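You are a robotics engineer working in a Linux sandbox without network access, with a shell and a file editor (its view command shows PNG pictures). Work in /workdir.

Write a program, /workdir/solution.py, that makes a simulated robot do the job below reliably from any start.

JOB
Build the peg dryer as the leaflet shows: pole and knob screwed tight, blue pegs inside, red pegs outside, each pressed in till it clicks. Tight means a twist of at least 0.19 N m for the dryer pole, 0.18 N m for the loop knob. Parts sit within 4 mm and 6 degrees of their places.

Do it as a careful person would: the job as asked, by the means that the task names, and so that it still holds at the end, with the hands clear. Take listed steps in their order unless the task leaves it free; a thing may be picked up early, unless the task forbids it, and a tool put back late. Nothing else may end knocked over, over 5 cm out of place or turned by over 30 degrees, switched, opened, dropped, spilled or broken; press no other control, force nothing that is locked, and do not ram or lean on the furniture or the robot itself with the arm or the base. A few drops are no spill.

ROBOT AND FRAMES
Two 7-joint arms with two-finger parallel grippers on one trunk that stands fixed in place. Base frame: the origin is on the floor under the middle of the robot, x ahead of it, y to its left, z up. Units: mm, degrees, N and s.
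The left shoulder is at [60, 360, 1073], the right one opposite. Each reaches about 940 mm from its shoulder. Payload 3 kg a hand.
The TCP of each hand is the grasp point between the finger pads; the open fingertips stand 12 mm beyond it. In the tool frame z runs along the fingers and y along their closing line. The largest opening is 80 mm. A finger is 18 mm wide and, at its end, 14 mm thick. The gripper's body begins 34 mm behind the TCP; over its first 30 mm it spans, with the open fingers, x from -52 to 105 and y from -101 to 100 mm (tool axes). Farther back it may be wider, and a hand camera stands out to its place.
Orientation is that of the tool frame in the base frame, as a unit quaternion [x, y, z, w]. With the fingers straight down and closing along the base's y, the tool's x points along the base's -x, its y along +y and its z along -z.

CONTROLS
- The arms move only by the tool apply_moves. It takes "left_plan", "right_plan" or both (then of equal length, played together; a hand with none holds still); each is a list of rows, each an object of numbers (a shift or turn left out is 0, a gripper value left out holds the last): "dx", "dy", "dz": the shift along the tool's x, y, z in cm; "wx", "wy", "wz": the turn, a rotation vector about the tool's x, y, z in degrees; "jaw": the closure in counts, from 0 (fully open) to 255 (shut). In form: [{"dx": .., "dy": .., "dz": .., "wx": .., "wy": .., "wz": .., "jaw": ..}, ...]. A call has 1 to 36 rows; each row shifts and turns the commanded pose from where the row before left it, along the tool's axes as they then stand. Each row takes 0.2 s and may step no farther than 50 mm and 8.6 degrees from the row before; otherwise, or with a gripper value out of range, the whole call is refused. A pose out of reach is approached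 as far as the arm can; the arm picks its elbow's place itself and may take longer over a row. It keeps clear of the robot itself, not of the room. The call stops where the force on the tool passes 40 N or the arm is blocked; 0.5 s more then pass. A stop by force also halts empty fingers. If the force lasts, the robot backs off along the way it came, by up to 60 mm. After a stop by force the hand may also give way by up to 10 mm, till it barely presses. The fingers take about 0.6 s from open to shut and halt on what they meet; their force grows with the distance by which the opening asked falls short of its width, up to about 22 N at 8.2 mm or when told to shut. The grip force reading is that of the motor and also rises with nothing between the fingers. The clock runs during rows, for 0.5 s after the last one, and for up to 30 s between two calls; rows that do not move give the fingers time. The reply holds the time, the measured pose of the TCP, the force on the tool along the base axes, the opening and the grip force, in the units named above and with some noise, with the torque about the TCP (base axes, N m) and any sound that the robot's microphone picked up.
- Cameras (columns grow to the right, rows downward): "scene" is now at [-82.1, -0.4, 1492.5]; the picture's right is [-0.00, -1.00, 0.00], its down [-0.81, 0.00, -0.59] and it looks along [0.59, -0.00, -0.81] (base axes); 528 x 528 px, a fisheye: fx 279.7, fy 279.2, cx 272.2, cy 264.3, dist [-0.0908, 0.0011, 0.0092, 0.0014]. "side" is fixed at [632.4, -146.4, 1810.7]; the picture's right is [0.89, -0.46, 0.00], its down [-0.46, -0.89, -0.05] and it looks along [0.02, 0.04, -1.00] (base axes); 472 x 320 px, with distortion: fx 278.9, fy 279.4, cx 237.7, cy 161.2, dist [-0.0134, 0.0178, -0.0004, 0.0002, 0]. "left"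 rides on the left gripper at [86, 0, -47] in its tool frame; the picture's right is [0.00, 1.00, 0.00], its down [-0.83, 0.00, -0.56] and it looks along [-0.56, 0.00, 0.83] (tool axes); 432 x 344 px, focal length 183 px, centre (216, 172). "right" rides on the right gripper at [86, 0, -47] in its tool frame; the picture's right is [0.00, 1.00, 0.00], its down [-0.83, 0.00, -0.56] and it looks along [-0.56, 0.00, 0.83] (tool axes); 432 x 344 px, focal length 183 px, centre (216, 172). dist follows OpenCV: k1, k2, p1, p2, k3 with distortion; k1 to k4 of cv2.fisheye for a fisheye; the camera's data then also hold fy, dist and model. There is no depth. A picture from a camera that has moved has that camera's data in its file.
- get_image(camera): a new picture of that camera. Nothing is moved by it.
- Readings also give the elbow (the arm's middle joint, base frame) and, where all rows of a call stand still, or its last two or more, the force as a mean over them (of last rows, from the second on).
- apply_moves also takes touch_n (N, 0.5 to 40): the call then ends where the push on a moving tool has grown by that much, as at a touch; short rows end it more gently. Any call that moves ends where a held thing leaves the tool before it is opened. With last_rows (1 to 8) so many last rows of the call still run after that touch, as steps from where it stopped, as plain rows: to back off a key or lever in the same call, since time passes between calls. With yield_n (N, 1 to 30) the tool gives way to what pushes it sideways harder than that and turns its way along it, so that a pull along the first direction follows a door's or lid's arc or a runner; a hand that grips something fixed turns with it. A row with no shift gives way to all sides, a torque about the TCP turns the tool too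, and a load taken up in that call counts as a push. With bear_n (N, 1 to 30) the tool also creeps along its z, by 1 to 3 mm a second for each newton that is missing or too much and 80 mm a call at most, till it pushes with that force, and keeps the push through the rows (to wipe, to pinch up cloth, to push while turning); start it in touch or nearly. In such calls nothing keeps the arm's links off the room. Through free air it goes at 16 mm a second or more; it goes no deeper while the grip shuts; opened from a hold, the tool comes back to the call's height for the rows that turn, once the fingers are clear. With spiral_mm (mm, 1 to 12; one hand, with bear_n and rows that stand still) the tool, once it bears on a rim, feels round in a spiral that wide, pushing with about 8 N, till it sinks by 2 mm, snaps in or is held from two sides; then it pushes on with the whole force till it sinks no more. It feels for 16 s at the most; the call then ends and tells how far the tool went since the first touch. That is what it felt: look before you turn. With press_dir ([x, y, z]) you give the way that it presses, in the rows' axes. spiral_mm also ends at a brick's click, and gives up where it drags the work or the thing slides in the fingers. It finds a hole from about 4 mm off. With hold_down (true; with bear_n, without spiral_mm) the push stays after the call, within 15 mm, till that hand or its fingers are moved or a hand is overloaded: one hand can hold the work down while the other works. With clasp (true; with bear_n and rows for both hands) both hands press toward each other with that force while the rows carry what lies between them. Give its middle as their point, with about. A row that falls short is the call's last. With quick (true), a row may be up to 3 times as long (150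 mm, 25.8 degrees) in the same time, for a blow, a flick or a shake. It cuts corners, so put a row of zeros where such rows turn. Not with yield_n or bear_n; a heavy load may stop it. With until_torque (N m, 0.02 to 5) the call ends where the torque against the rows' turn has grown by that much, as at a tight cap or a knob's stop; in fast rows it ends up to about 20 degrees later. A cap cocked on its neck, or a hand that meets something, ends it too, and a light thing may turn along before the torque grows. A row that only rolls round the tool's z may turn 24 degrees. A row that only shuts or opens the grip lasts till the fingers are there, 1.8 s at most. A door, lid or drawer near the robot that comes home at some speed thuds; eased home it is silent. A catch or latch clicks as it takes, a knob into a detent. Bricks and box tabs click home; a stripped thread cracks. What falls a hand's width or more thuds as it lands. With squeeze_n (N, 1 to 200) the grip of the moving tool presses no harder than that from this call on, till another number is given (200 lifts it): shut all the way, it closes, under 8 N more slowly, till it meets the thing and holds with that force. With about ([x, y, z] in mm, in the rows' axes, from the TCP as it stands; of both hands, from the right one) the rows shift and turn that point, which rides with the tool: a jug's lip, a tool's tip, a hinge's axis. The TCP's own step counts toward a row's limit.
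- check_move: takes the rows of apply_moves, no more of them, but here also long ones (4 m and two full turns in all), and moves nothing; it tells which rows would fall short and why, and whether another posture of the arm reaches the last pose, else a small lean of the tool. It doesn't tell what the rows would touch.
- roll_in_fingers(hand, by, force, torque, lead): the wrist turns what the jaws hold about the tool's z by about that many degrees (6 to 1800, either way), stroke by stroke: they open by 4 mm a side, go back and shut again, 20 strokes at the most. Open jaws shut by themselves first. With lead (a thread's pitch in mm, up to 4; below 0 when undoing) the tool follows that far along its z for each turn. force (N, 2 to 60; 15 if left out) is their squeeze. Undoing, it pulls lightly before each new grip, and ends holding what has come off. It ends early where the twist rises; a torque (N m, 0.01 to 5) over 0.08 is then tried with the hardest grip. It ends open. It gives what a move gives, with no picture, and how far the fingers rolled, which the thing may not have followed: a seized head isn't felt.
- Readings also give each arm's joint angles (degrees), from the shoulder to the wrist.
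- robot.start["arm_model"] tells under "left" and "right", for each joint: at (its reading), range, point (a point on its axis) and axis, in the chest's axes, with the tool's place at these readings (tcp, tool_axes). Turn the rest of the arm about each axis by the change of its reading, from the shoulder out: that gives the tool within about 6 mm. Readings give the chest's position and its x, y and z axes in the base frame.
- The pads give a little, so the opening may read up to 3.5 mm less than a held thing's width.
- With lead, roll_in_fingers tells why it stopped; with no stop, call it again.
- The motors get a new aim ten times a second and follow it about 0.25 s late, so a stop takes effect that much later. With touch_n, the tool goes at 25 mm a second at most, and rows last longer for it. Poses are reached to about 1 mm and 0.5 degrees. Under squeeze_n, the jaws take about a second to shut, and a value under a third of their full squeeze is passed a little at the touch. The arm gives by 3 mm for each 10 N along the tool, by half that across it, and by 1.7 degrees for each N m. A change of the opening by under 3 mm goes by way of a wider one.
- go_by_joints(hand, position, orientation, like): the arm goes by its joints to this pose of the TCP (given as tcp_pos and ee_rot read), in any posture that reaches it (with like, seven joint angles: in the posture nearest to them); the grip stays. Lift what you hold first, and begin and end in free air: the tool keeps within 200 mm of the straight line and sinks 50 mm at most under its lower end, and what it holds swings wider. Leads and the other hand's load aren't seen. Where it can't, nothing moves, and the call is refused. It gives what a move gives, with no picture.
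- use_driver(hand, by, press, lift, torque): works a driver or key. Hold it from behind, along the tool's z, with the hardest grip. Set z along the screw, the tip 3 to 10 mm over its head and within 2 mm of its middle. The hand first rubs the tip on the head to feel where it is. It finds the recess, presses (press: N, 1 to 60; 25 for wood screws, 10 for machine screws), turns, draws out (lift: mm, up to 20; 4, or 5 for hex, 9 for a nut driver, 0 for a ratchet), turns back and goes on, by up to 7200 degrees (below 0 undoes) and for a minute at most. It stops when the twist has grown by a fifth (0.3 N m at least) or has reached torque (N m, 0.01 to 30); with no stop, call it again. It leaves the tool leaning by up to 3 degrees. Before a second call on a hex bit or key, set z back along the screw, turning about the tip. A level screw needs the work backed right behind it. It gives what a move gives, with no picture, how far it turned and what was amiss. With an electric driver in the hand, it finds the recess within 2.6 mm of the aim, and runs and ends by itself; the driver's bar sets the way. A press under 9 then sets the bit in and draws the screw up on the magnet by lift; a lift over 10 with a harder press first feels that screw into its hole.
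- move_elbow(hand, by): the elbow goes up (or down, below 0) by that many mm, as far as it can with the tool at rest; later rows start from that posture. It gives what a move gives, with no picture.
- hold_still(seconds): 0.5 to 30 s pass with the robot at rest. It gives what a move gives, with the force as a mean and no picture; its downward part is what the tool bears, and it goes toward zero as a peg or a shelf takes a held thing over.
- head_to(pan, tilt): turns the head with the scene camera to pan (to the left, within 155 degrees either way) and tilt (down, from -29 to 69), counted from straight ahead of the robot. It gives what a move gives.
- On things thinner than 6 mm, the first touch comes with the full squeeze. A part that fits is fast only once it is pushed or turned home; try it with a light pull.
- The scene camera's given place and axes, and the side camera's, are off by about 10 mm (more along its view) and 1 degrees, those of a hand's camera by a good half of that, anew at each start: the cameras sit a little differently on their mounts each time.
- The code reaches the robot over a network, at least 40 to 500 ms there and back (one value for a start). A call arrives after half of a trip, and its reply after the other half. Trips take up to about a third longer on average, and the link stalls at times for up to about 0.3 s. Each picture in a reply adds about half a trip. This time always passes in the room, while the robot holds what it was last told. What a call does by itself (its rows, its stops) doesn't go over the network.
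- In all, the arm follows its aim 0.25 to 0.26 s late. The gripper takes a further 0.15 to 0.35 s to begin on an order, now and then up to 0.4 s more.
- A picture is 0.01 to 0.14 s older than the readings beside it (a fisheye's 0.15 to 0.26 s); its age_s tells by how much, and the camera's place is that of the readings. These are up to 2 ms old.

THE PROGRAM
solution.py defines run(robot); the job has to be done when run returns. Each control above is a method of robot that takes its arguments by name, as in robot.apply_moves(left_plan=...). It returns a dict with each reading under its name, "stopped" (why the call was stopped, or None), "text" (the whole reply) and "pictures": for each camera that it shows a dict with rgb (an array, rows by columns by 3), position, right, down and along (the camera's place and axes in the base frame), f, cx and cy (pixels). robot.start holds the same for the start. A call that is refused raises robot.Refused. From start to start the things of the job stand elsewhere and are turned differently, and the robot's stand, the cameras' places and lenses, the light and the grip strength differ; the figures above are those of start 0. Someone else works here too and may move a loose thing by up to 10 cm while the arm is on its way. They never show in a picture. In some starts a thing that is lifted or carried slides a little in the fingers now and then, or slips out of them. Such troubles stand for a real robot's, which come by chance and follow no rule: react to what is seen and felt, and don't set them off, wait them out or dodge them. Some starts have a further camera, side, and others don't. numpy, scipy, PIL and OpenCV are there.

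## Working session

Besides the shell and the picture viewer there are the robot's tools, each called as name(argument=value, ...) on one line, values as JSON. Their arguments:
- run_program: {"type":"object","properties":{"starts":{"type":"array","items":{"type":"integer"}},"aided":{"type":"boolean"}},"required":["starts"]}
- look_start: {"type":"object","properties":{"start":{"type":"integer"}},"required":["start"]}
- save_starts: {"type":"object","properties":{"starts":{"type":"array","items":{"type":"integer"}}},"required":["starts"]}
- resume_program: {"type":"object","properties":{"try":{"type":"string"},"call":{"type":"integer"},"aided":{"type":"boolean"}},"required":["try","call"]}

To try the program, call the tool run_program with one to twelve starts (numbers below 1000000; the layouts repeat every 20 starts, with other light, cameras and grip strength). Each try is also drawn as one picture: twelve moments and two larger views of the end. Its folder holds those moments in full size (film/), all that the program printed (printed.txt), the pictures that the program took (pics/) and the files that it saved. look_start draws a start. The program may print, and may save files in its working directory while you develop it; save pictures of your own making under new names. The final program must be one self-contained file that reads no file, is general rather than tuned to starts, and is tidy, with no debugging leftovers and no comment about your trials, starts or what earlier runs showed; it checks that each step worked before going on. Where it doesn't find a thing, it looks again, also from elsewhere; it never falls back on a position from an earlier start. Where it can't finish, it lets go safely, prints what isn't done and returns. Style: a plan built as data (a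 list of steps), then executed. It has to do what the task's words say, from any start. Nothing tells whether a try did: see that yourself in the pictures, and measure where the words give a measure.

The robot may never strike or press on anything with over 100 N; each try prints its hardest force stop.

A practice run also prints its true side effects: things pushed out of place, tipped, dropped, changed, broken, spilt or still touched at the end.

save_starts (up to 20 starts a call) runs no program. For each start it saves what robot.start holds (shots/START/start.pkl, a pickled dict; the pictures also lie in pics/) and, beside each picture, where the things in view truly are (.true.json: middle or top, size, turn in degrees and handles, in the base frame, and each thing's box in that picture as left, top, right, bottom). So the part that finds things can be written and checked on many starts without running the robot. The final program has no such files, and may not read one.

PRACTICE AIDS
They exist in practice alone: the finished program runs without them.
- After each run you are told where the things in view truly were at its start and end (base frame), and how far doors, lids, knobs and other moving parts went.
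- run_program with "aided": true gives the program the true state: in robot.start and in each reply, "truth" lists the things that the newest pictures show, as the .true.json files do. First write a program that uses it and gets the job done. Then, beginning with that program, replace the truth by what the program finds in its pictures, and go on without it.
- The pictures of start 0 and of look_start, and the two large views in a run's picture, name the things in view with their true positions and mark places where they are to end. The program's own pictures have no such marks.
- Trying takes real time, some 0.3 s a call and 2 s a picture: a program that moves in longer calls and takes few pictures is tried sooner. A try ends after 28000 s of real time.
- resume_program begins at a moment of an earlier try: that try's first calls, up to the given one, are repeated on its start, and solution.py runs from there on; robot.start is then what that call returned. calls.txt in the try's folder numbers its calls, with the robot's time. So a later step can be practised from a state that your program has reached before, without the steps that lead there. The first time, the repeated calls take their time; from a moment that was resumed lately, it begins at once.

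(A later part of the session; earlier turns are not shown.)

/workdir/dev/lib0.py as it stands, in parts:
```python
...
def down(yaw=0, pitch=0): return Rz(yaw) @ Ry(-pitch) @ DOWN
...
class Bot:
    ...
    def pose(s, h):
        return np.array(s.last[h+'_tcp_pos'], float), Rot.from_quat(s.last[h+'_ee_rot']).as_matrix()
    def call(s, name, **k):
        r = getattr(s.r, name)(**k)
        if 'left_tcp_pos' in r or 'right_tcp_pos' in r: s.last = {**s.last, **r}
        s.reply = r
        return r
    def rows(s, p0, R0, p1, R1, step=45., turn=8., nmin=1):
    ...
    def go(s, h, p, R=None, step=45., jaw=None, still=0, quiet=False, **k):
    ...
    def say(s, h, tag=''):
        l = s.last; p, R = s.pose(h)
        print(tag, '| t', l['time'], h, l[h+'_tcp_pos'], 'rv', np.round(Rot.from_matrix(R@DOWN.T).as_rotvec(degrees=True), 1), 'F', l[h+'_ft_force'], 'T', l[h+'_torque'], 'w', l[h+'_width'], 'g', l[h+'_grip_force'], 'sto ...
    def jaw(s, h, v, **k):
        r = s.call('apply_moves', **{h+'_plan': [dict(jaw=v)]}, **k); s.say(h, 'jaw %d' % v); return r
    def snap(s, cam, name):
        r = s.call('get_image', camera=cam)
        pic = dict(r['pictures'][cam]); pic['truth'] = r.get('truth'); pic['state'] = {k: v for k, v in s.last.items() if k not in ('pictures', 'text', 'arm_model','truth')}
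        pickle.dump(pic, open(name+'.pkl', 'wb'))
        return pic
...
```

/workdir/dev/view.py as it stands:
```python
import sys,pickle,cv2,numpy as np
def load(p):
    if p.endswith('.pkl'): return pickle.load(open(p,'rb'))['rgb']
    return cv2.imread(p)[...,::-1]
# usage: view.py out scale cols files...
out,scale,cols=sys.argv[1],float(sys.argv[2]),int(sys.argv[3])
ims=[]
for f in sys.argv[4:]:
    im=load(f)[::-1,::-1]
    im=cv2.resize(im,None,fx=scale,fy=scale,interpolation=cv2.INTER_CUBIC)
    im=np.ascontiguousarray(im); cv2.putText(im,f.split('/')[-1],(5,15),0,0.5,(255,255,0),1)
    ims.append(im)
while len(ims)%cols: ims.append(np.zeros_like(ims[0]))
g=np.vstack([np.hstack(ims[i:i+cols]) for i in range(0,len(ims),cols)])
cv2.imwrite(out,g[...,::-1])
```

```bash
cd /workdir; R=runs/004_start1; head -48 $R/printed.txt | grep -v "^right_\|^left_\|^chest" | cut -c1-900;  python3 dev/view.py pics/a.png 2.2 2 $R/leaf{1,2,3,4}.pkl;  python3 dev/view.py pics/b.png 2.2 2 $R/{pole1,pole2,foot1,hub1}.pkl; python3 dev/view.py pics/c.png 2.2 2 $R/{arm1,arm2,knob1,leaf5}.pkl
```

```text
go [ 600  250 1050] | t 1.0 left [600.6, 249.3, 1049.2] rv [-0.1  0.  -0.1] F [-0.9, 0.1, 0.2] T [0.07, 0.01, -0.01] w 80.1 g 0.1 stop None
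go [ 600  250 1050] | t 1.8 left [599.8, 250.5, 1050.9] rv [0. 0. 0.] F [0.7, -0.7, -0.7] T [0.02, 0.01, 0.01] w 80.1 g 0.0 stop None
go [ 600  250 1050] | t 2.5 left [599.8, 250.4, 1050.7] rv [0. 0. 0.] F [0.9, -0.4, -0.3] T [0.03, 0.01, -0.01] w 80.1 g 0.1 stop None
go [ 600  250 1050] | t 3.3 left [599.7, 249.4, 1049.1] rv [0. 0. 0.] F [0.9, 0.3, 0.4] T [0.02, -0.01, -0.01] w 80.1 g 0.0 stop None
hold | t 4.9 left [599.7, 249.4, 1049.3] rv [0. 0. 0.] F [0.3, 0.8, 0.4] T [0.02, -0.02, 0.0] w 80.1 g 0.1 stop None
time: 4.9
head pan, tilt: [10.9, 20.8]
dx.3 | t 5.7 left [599.7, 249.4, 1049.3] rv [0. 0. 0.] F [-0.7, -1.1, -0.3] T [0.02, 0.04, 0.0] w 80.1 g 0.1 stop None
dx.3 | t 6.4 left [599.7, 249.4, 1049.3] rv [0. 0. 0.] F [-0.2, 0.1, -0.2] T [0.03, 0.01, 0.0] w 80.1 g 0.0 stop None
dx.3 | t 7.2 left [598.5, 250.3, 1049.2] rv [0. 0. 0.] F [1.4, 0.3, 0.1] T [-0.03, -0.03, 0.02] w 80.1 g 0.0 stop None
dx0 | t 8.0 left [598.6, 250.2, 1049.1] rv [0. 0. 0.] F [0.2, -0.2, -0.2] T [-0.01, 0.01, -0.01] w 80.1 g 0.1 stop None
dx0 | t 8.8 left [598.6, 250.2, 1049.1] rv [0. 0. 0.] F [0.4, 0.2, 0.9] T [0.03, 0.01, -0.01] w 80.1 g 0.0 stop None
dx-1 | t 9.6 left [599.9, 250.4, 1049.0] rv [0. 0. 0.] F [0.0, 0.0, 0.2] T [0.01, 0.04, -0.01] w 80.1 g 0.1 stop None
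dx-1 | t 10.3 left [600.9, 249.4, 1048.9] rv [0. 0. 0.] F [-0.6, -0.1, -0.7] T [-0.01, 0.01, 0.01] w 80.1 g 0.1 stop None
dx-1 | t 11.1 left [601.8, 249.9, 1049.1] rv [0. 0. 0.] F [0.3, 0.1, -0.9] T [-0.03, 0.02, 0.01] w 80.1 g 0.1 stop None
{'stopped': None, 'text': 'left hand would fall short: row 1 (row 1: the arm is stretched; short by 28.0 mm and 6.0 degrees; no clear posture reaches the last pose from here; it does with the tool turned by [0.0, -30.0, 0.0] degrees about the base axes)', 'left hand would fall short': 'row 1 (row 1: the arm is stretched; short by 28.0 mm and 6.0 degrees; no clear posture reaches the last pose from here; it does with the tool turned by [0.0, -30.0, 0.0] degrees about the base axes)', 'truth': [{'name': 'weighted foot', 'centre': [758.0, -24.0, 767.0], 'size': [152.0, 152.0, 36.0], 'yaw': -89.0, 'tilt': 0, 'foot_top_z': [749.0, 785.0]}, {'name': 'drip dish', 'centre': [821.0, -248.0, 758.0], 'size': [140.0, 140.0, 18.0], 'yaw': -89.0, 'tilt': 0, 'foot_top_z': [749.0, 767.0]}, {'name': 'square hub', 'centre': [625.0, 139.0, 760.0], 'size': [56.0, 56.0, 22.0], 'yaw': -89.0, 'tilt': 0, 'foot_
go [ 700 -200 1050] | t 12.9 right [698.9, -200.9, 1051.0] rv [  7.3 -39.8  19.4] F [-0.3, 0.5, 0.2] T [0.02, 0.01, -0.02] w 80.0 g 0.1 stop None
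go [ 948.2 -132.7  989.4] | t 15.0 right [950.6, -135.1, 989.2] rv [  3.5 -44.6   9.3] F [1.1, -0.1, -0.3] T [0.02, -0.03, 0.01] w 80.0 g 0.1 stop None
go [951.5 -64.9 989.4] | t 16.4 right [948.5, -93.2, 987.6] rv [  5.9 -44.7  14.9] F [0.1, -0.7, -0.4] T [0.0, -0.02, 0.0] w 80.0 g 0.1 stop None
go [ 933.5 -131.7  915.6] | t 17.9 right [934.8, -131.5, 914.9] rv [  3.6 -39.9   9.7] F [-0.2, 0.2, -0.1] T [0.01, -0.02, -0.02] w 80.0 g 0.0 stop None
go [936.6 -53.1 915.6] | t 19.3 right [934.6, -82.8, 915.5] rv [  5.7 -39.6  15.4] F [0.4, -0.3, 0.6] T [0.0, 0.03, -0.01] w 80.0 g 0.1 stop None
go [ 700 -200 1050] | t 22.1 right [698.9, -203.4, 1050.2] rv [  0.2 -40.3   0.4] F [0.0, -0.1, -0.5] T [0.01, 0.0, 0.04] w 80.0 g 0.0 stop None
go [ 700 -400 1050] | t 24.5 right [697.1, -398.8, 1053.9] rv [ -0.2 -39.7  -0.4] F [0.5, -0.4, 0.4] T [-0.01, 0.0, 0.01] w 80.0 g 0.1 stop None
go [ 805.3 -413.   976.9] | t 25.7 right [806.1, -412.6, 975.9] rv [  0.1 -45.    0. ] F [-0.8, 0.7, 1.3] T [0.0, 0.06, 0.01] w 80.0 g 0.2 stop None
go [ 838.6 -413.   980.4] | t 27.9 right [840.1, -412.6, 980.4] rv [ -0.1 -20.    0.1] F [0.1, -0.2, -0.2] T [-0.01, 0.02, -0.01] w 80.0 g 0.0 stop None
go [ 700 -400 1050] | t 29.5 right [699.6, -402.5, 1048.0] rv [-0.2 -0.2  0.1] F [-0.4, 1.4, -0.3] T [-0.01, 0.0, -0.01] w 80.0 g 0.0 stop None
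go [ 550 -400 1050] | t 30.9 right [548.2, -398.9, 1050.8] rv [0.1 0.2 0. ] F [-0.2, 0.8, -1.3] T [0.02, 0.02, -0.01] w 80.0 g 0.0 stop None
go [700 100 950] | t 32.6 left [698.7, 99.6, 952.3] rv [ -7.6 -29.1 -29.3] F [-0.7, -0.4, 0.1] T [0.01, 0.02, -0.01] w 80.1 g 0.0 stop None
```

View /workdir/pics/a.png

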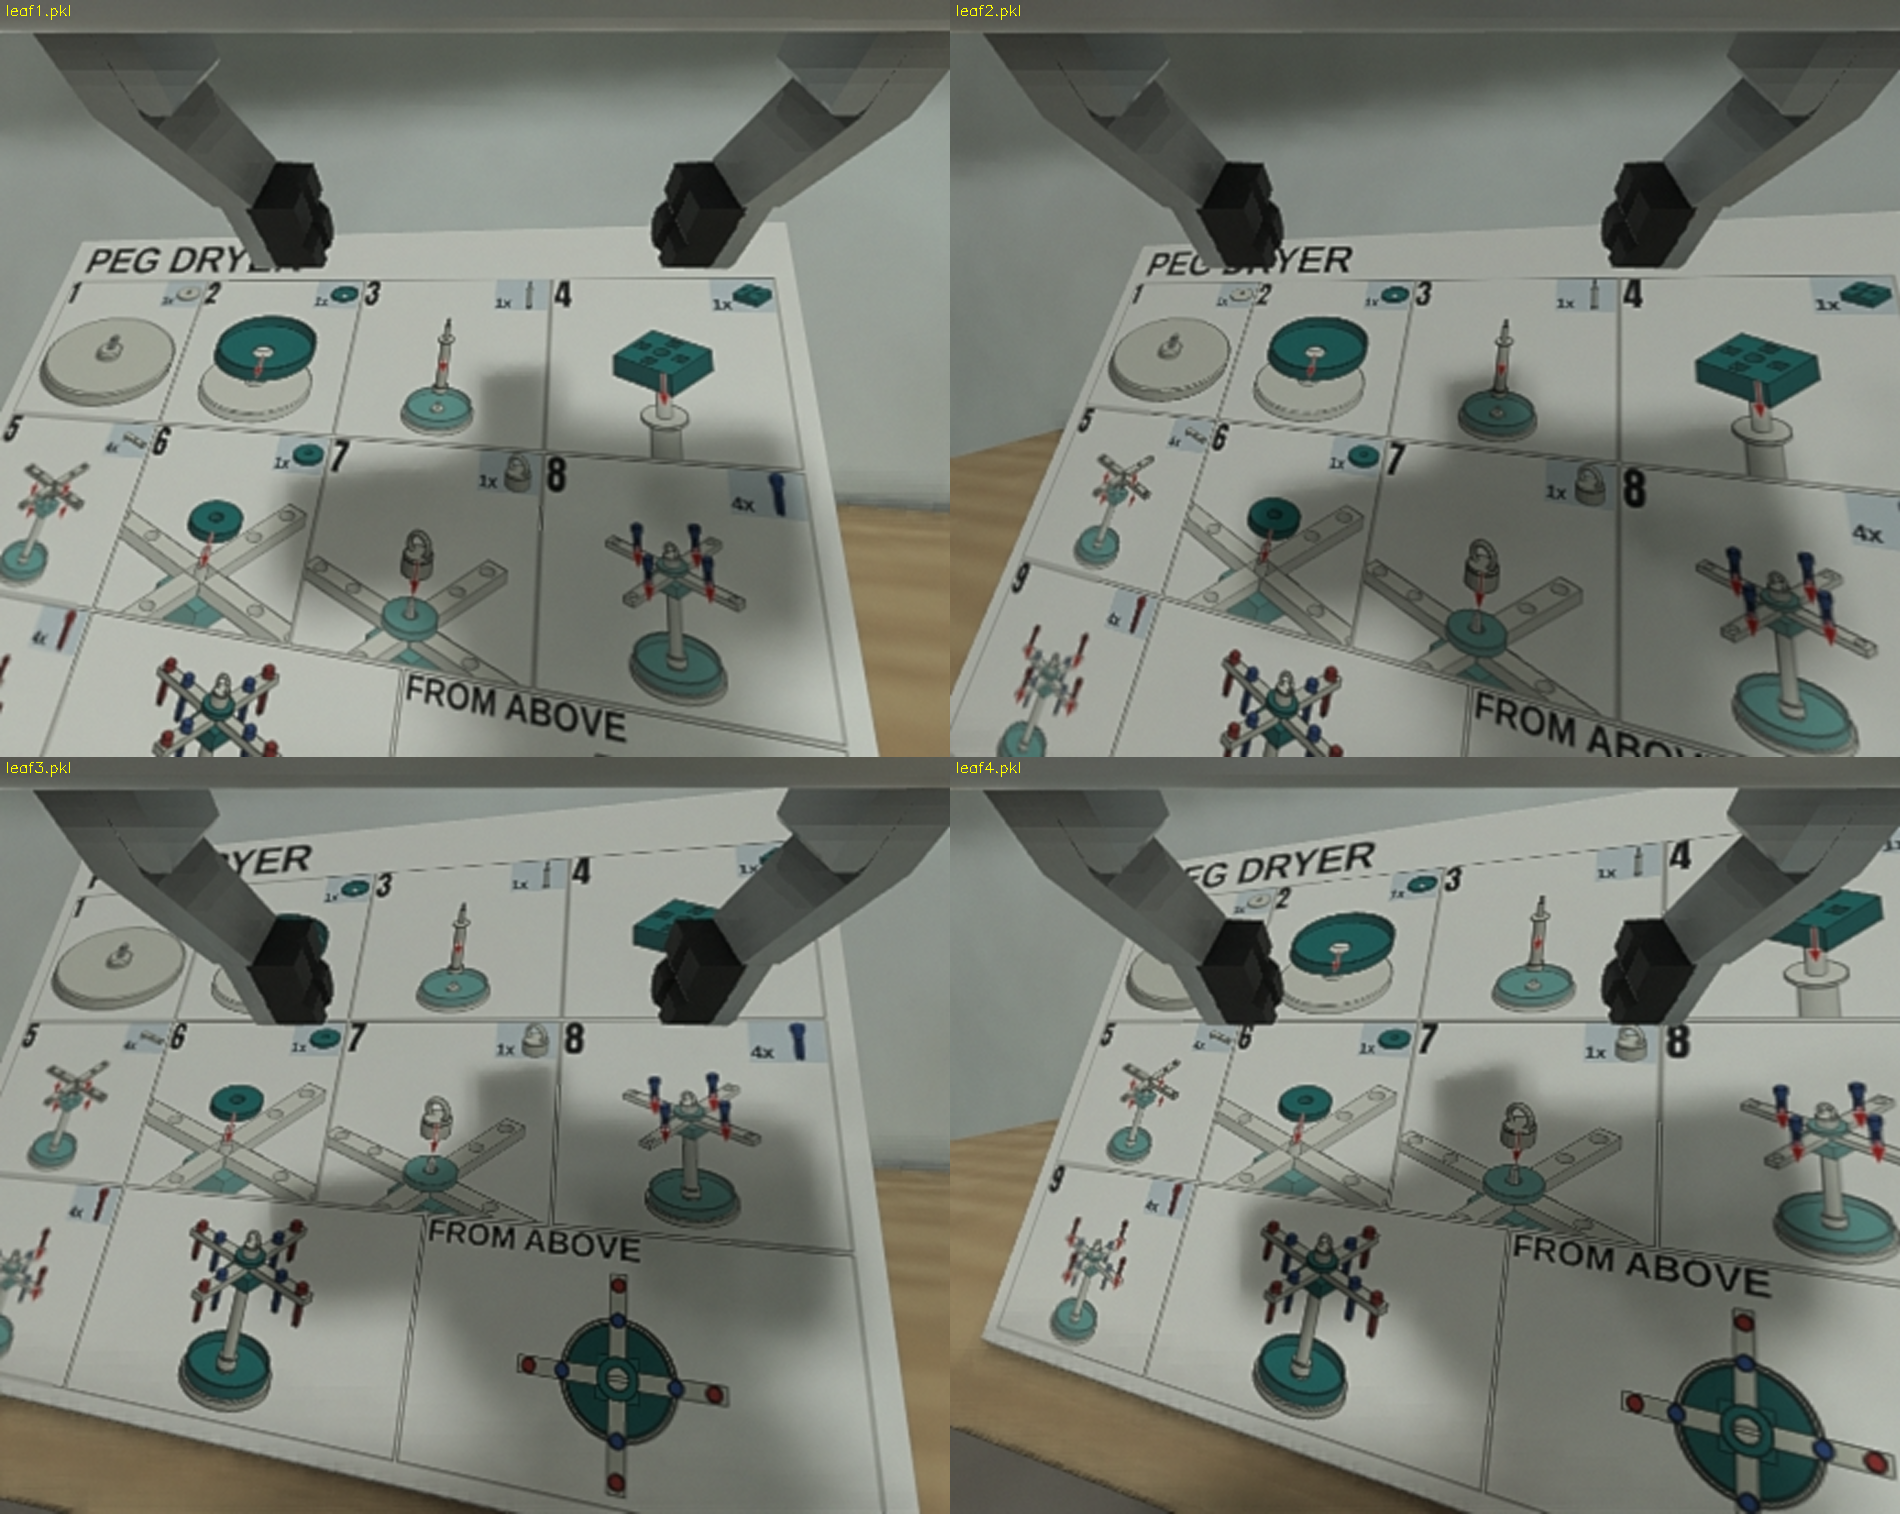

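View /workdir/pics/b.png

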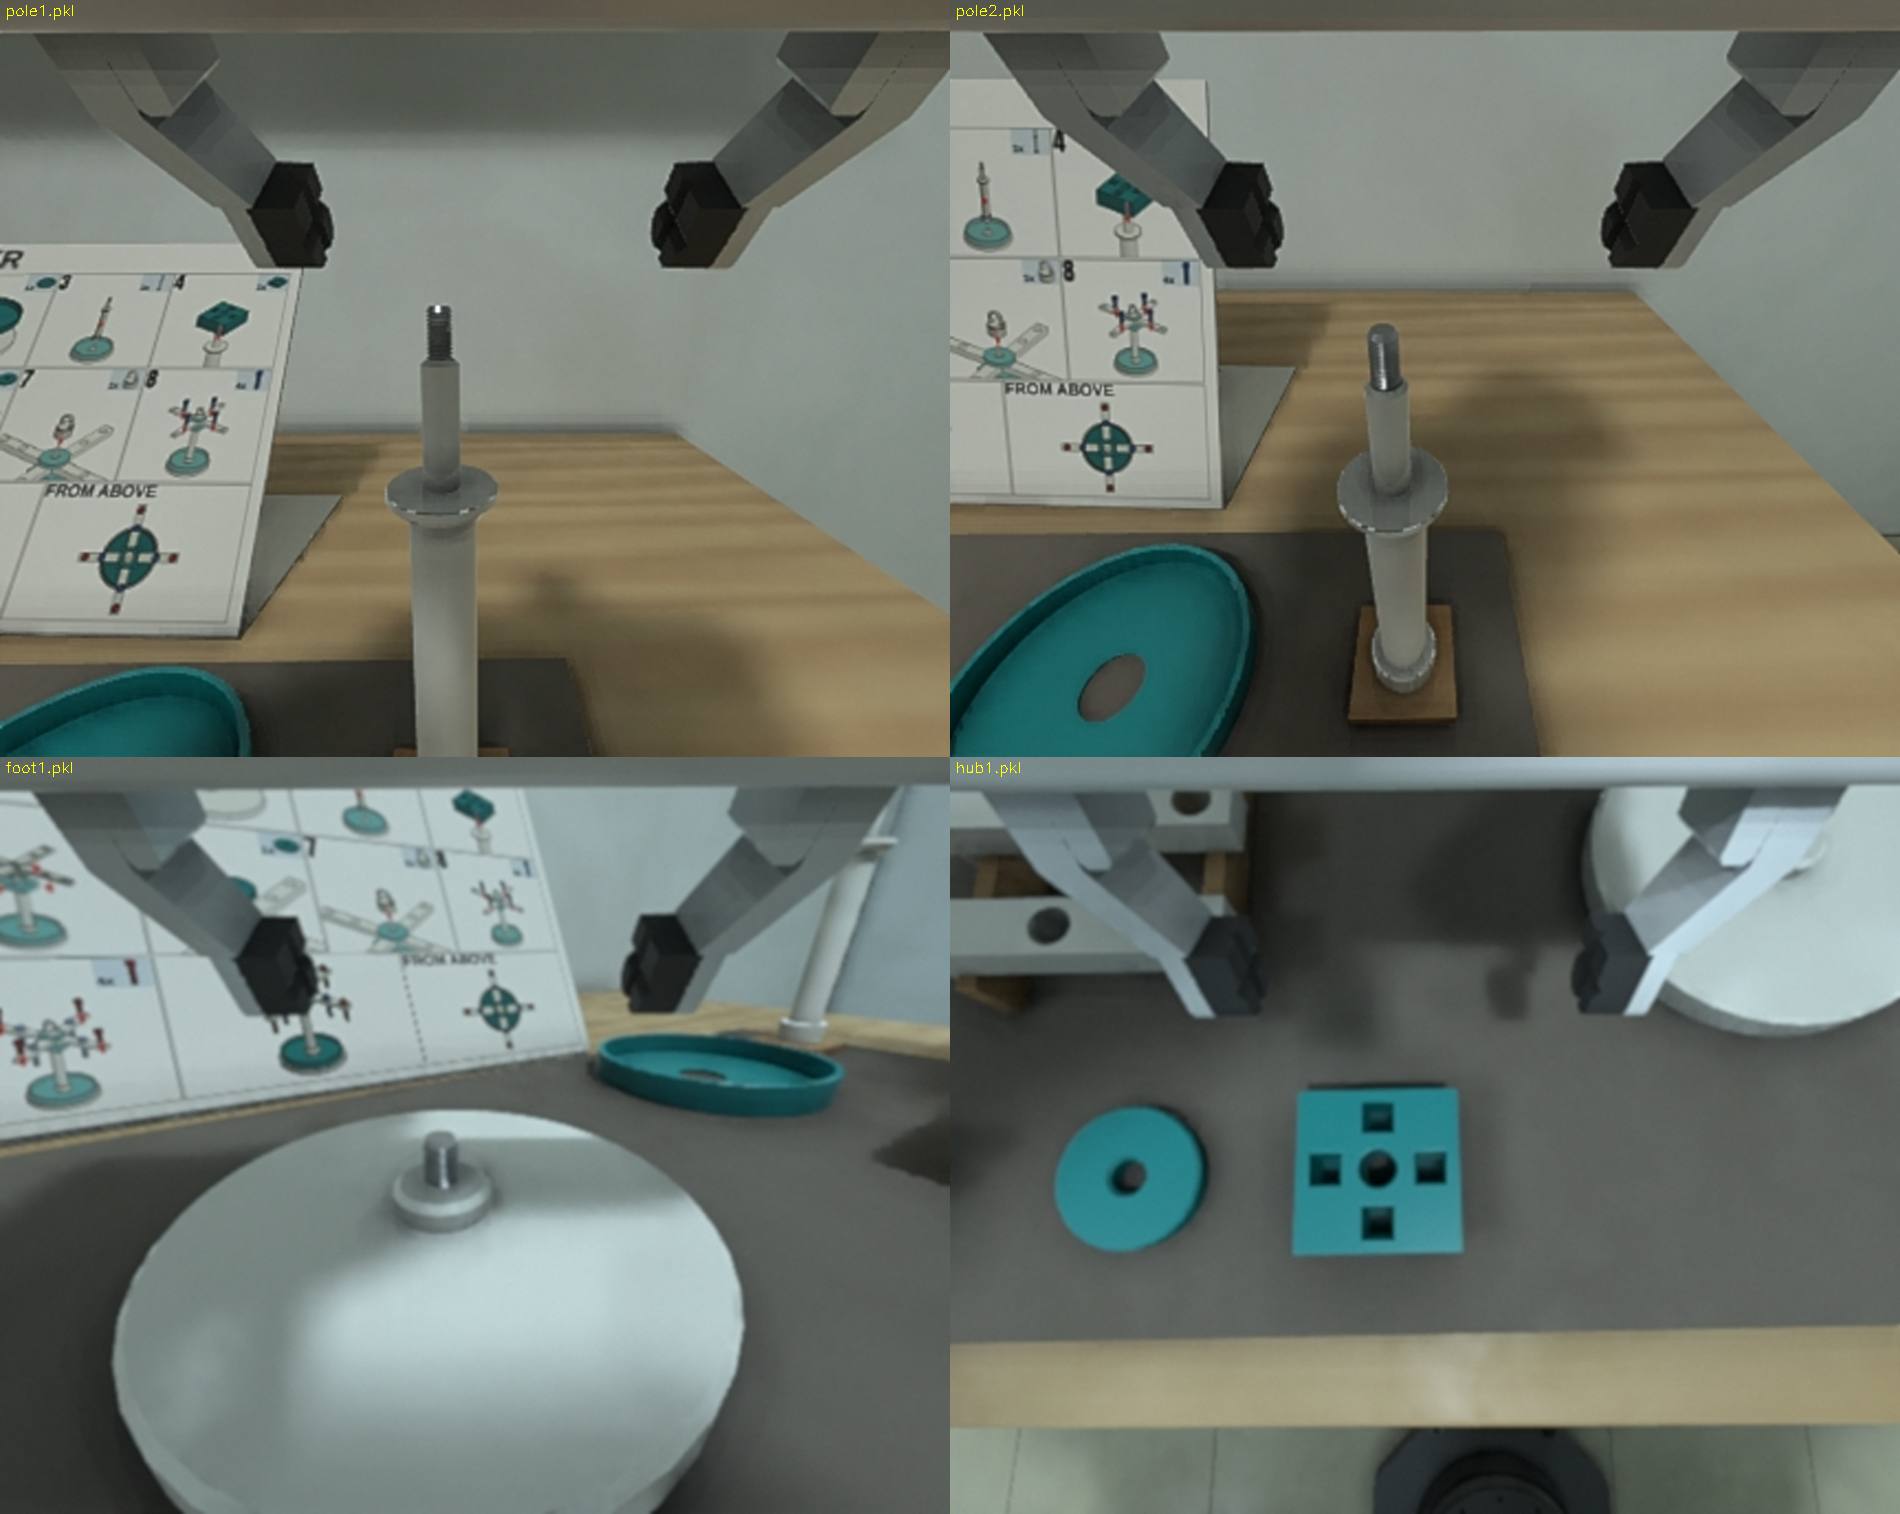

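View /workdir/pics/c.png

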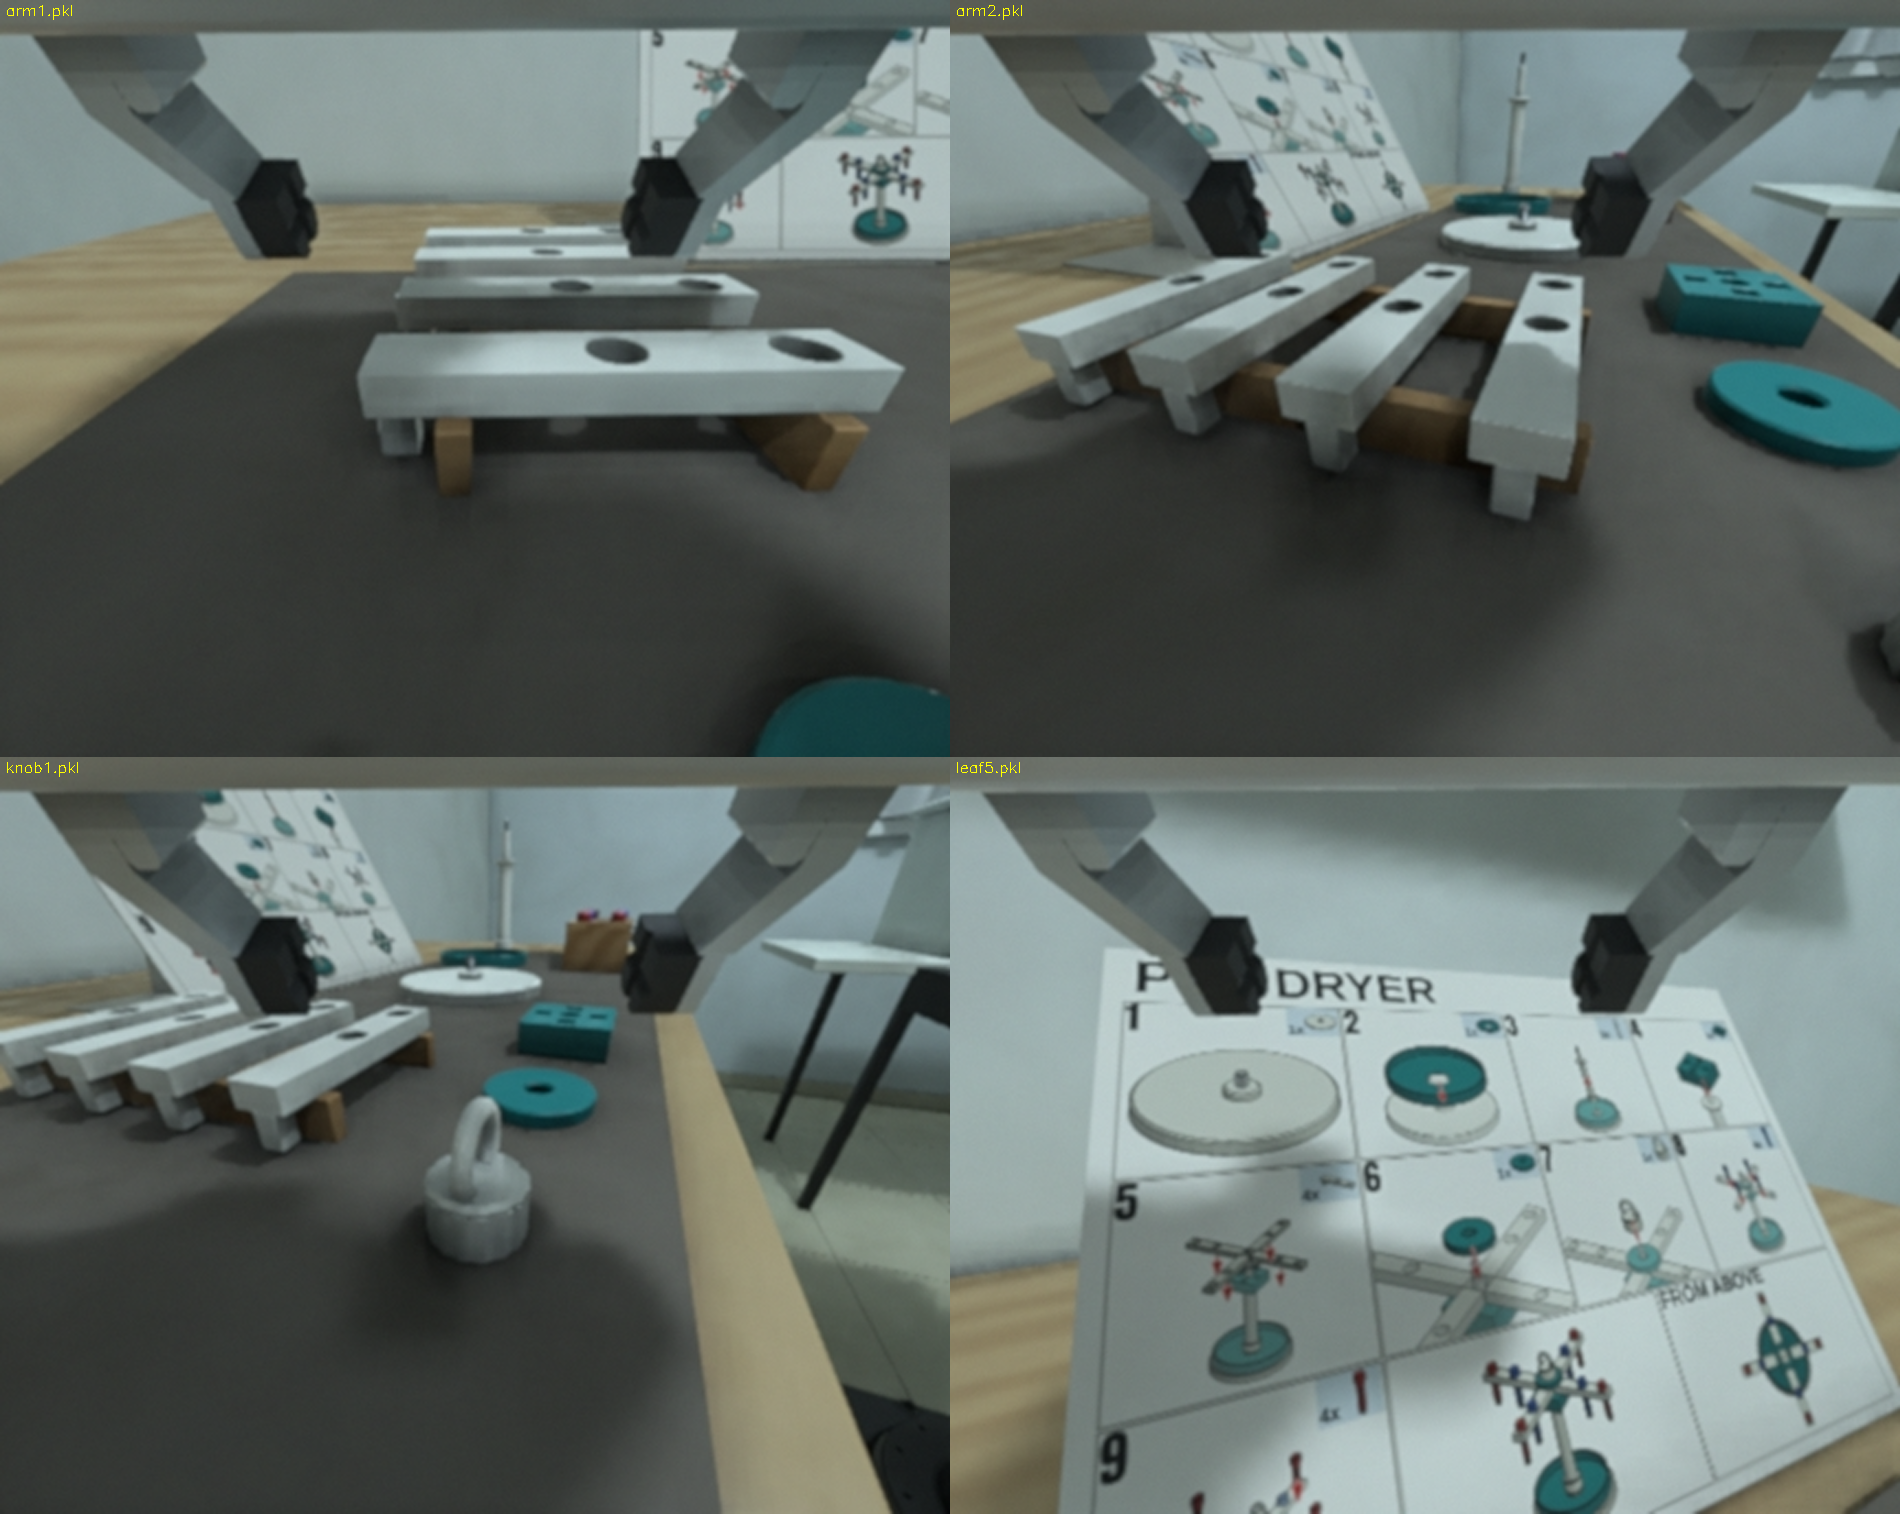

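View /workdir/runs/004_start1/film.png

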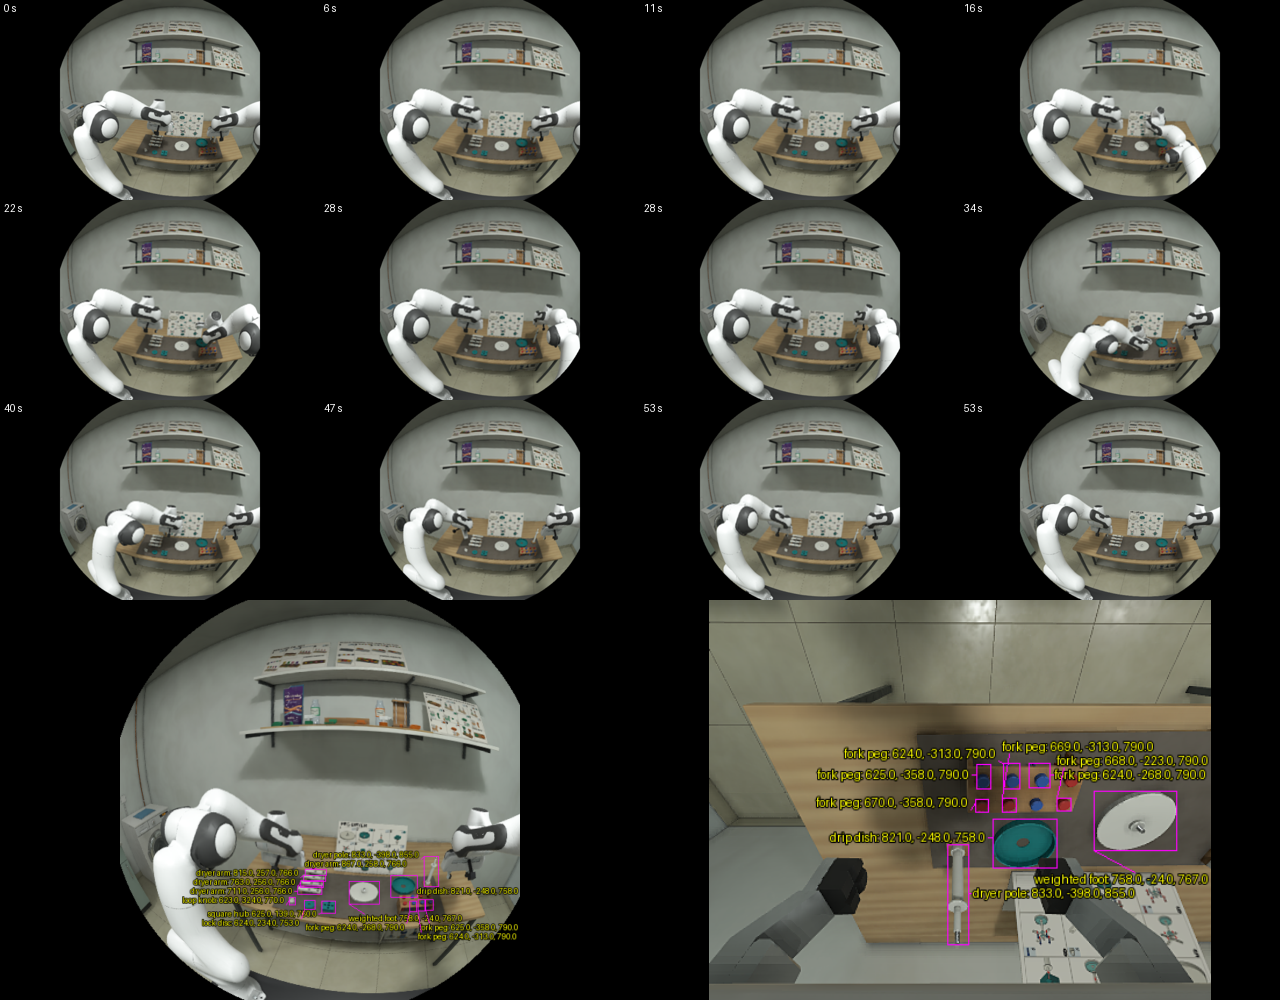

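```bash
cd /workdir; cat >> dev/lib0.py <<'E'
    def fine(s, h, p, R, tol=0.6, n=4, **k):
        p = np.array(p, float)
        for i in range(n):
            s.go(h, p, R, quiet=True, **k)
            q, Q = s.pose(h)
            if s.reply['stopped'] or (np.linalg.norm(q-p) < tol and Rot.from_matrix(Q.T@R).magnitude() < 0.004): break
        s.say(h, 'fine %s (%d)' % (np.round(p, 1), i+1))
    def rel(s, h, d, n=None, step=45., quiet=False, **k):
        p, R = s.pose(h)
        r = s.call('apply_moves', **{h+'_plan': s.rows(p, R, p+np.array(d, float), R, step, nmin=n or 1)}, **k)
        if not quiet: s.say(h, 'rel %s' % (d,)); s.extra()
        return r
    def extra(s):
        skip = ('time', 'left_', 'right_', 'chest', 'head pan', 'left joints', 'right joints')
        for l in s.reply['text'].split('\n'):
            if not l.startswith(skip): print('     >>', l[:400])
    def truth(s, names=None, cam='side'):
        r = s.call('get_image', camera=cam)
        for t in r['truth']:
            if names is None or any(n in t['name'] for n in names): print('     TRUTH', t['name'], t['centre'], 'yaw', t['yaw'], 'tilt', t['tilt'], t['foot_top_z'], {k: v for k, v in t.items() if k not in ('name','centre','yaw','tilt','foot_top_z','size','box')})
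        return r['truth']
def jawfor(w): return int(round(255*(1-w/80.)))
def find(tr, name): return [np.array(t['centre']) for t in tr if t['name'] == name]
E
cat > dev/e3.py <<'E'
def run(robot):
    b = Bot(robot); tr = robot.start['truth']
    b.call('head_to', pan=0, tilt=40)
    F = find(tr, 'weighted foot')[0]
    h = 'right'
    b.go('left', [550, 350, 1050], down())
    b.go(h, [650, -200, 950], down(), jaw=255)
    b.snap(h, 'closed')
    b.fine(h, [660, -120, 775], down())
    b.rel(h, [0, 0, -30], n=15, touch_n=3)
    b.call('hold_still', seconds=0.5); b.say(h, 'mat')
    b.rel(h, [0, 0, 50])
    b.fine(h, [F[0]-30, F[1]-30, 790], down())
    b.rel(h, [0, 0, -30], n=15, touch_n=3)
    b.call('hold_still', seconds=0.5); b.say(h, 'foot top')
    b.rel(h, [0, 0, 40])
    b.fine(h, [F[0], F[1], 810], down())
    b.rel(h, [0, 0, -30], n=15, touch_n=3)
    b.call('hold_still', seconds=0.5); b.say(h, 'stud top')
    b.rel(h, [0, 0, 20])
    b.jaw(h, jawfor(12))
    b.fine(h, [F[0], F[1], 800], down())
    b.rel(h, [0, 0, -30], n=15, touch_n=3)
    b.call('hold_still', seconds=0.5); b.say(h, 'boss top')
    b.rel(h, [0, 0, 3])
    b.jaw(h, 255); b.snap(h, 'stud')
    b.jaw(h, jawfor(45))
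    b.rel(h, [0, 0, -20], n=10, touch_n=3)
    b.rel(h, [0, 0, 2])
    b.jaw(h, 255); b.extra(); b.snap(h, 'boss')
    for i in range(5):
        b.rel(h, [0, 0, 2]);  b.call('hold_still', seconds=0.5); b.say(h, 'lift')
    b.truth(['foot'])
    b.rel(h, [0, 0, -9])
    for i in range(4):
        b.rel(h, [-25, 0, 0], n=5); b.truth(['foot'])
    b.jaw(h, 0)
    b.rel(h, [0, 0, 100]); b.truth(['foot'])
E
cat dev/lib0.py dev/e3.py > solution.py
```

```text
(no output)
```

run_program(starts=[4], aided=true)

```text
start 4: the program ran to its end; ended at 63 s after 60 calls; force stops 1, the hardest at 40 N; side effects: none; picture: runs/005_start4/film.png
truly, at the start (base frame, mm): weighted foot middle [760.0, -20.0, 767.0], turned -90.0 degrees; drip dish middle [820.0, -245.0, 758.0], turned -90.0 degrees; square hub middle [630.0, 145.0, 760.0], turned -90.0 degrees; lock disc middle [630.0, 240.0, 753.0], turned -90.0 degrees; dryer arm middle [717.0, 260.0, 766.0], turned -90.0 degrees; dryer arm middle [769.0, 260.0, 766.0], turned -90.0 degrees; dryer arm middle [821.0, 260.0, 766.0], turned -90.0 degrees; dryer arm middle [873.0, 260.0, 766.0], turned -90.0 degrees; dryer pole middle [830.0, -395.0, 855.0], turned -90.0 degrees; loop knob middle [630.0, 330.0, 770.0], turned -90.0 degrees; fork peg middle [622.0, -352.0, 790.0], turned -90.0 degrees; fork peg middle [667.0, -352.0, 790.0], turned -90.0 degrees; fork peg middle [622.0, -262.0, 790.0], turned -90.0 degrees; fork peg middle [667.0, -217.0, 790.0], turned -90.0 degrees; fork peg middle [622.0, -307.0, 790.0], turned -90.0 degrees; fork peg middle [667.0, -307.0, 790.0], turned -90.0 degrees
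truly, at the end (base frame, mm): weighted foot middle [661.0, -20.0, 767.0], turned -90.0 degrees; drip dish middle [820.0, -245.0, 758.0], turned -90.0 degrees; square hub middle [630.0, 145.0, 760.0], turned -90.0 degrees; lock disc middle [630.0, 240.0, 753.0], turned -90.0 degrees; dryer arm middle [717.0, 260.0, 766.0], turned -90.0 degrees; dryer arm middle [769.0, 260.0, 766.0], turned -90.0 degrees; dryer arm middle [821.0, 260.0, 766.0], turned -90.0 degrees; dryer arm middle [873.0, 260.0, 766.0], turned -90.0 degrees; dryer pole middle [830.0, -395.0, 855.0], turned -90.0 degrees; loop knob middle [630.0, 330.0, 770.0], turned -90.0 degrees; fork peg middle [623.0, -352.0, 790.0], turned -90.0 degrees; fork peg middle [667.0, -353.0, 790.0], turned -90.0 degrees; fork peg middle [623.0, -263.0, 790.0], turned -90.0 degrees; fork peg middle [668.0, -217.0, 790.0], turned -90.0 degrees; fork peg middle [623.0, -308.0, 790.0], turned -90.0 degrees; fork peg middle [667.0, -308.0, 790.0], turned -90.0 degrees
5.1 stop None
     >> stops so far: 1, the hardest at 40 N
lift | t 48.2 right [759.7, -20.4, 779.6] rv [0.1 0.1 0. ] F [0.4, 0.1, -11.6] T [0.0, 0.0, 0.02] w 27.7 g 34.9 stop None
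rel [0, 0, 2] | t 49.1 right [759.5, -19.3, 781.1] rv [0.1 0.1 0.1] F [0.3, -0.1, -10.4] T [-0.01, 0.01, 0.03] w 27.7 g 34.0 stop None
     >> stops so far: 1, the hardest at 40 N
lift | t 50.2 right [759.5, -19.4, 781.1] rv [0.1 0.1 0. ] F [-0.5, 0.1, -10.5] T [0.01, 0.04, 0.01] w 27.7 g 34.7 stop None
rel [0, 0, 2] | t 51.0 right [760.1, -19.9, 783.2] rv [0.1 0.1 0. ] F [-0.6, -0.3, -12.1] T [0.01, 0.0, -0.01] w 27.7 g 34.6 stop None
     >> stops so far: 1, the hardest at 40 N
lift | t 52.1 right [760.1, -19.7, 783.7] rv [0.1 0.1 0. ] F [0.0, 0.6, -11.1] T [0.03, 0.03, -0.05] w 27.7 g 34.9 stop None
     TRUTH weighted foot [761.0, -20.0, 773.0] yaw -90.0 tilt 0 [755.0, 791.0] {}
rel [0, 0, -9] | t 53.1 right [759.7, -20.0, 777.2] rv [0.1 0.  0. ] F [-0.8, 0.0, -11.2] T [-0.02, 0.01, -0.03] w 27.7 g 34.8 stop None
     >> stops so far: 1, the hardest at 40 N
rel [-25, 0, 0] | t 54.7 right [734.8, -19.8, 778.2] rv [0.1 0.  0.1] F [-0.1, 0.3, -10.3] T [-0.01, 0.03, 0.02] w 27.7 g 35.2 stop None
     >> stops so far: 1, the hardest at 40 N
     TRUTH weighted foot [735.0, -20.0, 768.0] yaw -90.0 tilt 0 [750.0, 786.0] {}
rel [-25, 0, 0] | t 56.5 right [709.8, -19.1, 778.1] rv [0.1 0.1 0.1] F [0.1, 0.3, -10.1] T [0.01, 0.0, -0.01] w 27.7 g 35.4 stop None
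     >> stops so far: 1, the hardest at 40 N
     TRUTH weighted foot [711.0, -19.0, 768.0] yaw -90.0 tilt 0 [750.0, 786.0] {}
rel [-25, 0, 0] | t 58.3 right [685.1, -19.7, 777.9] rv [0.1 0.  0.1] F [0.9, 0.1, -9.9] T [-0.01, 0.02, 0.01] w 27.7 g 34.5 stop None
     >> stops so far: 1, the hardest at 40 N
     TRUTH weighted foot [686.0, -20.0, 767.0] yaw -90.0 tilt 0 [749.0, 785.0] {}
rel [-25, 0, 0] | t 60.1 right [659.8, -19.8, 778.2] rv [0.1 0.  0.1] F [0.0, -0.2, -10.6] T [0.01, 0.04, -0.02] w 27.7 g 35.2 stop None
     >> stops so far: 1, the hardest at 40 N
     TRUTH weighted foot [661.0, -20.0, 768.0] yaw -90.0 tilt 0 [750.0, 786.0] {}
jaw 0 | t 61.9 right [659.7, -20.3, 778.1] rv [ 0.2 -0.1  0. ] F [-0.4, 0.0, 0.4] T [-0.01, -0.01, -0.04] w 79.9 g 0.1 stop None
rel [0, 0, 100] | t 63.2 right [659.2, -19.1, 877.5] rv [ 0.2 -0.1  0.1] F [-0.1, 0.0, -0.8] T [0.0, 0.01, -0.03] w 79.9 g 0.0 stop None
     >> stops so far: 1, the hardest at 40 N
     TRUTH weighted foot [661.0, -20.0, 767.0] yaw -90.0 tilt 0 [749.0, 785.0] {}
```

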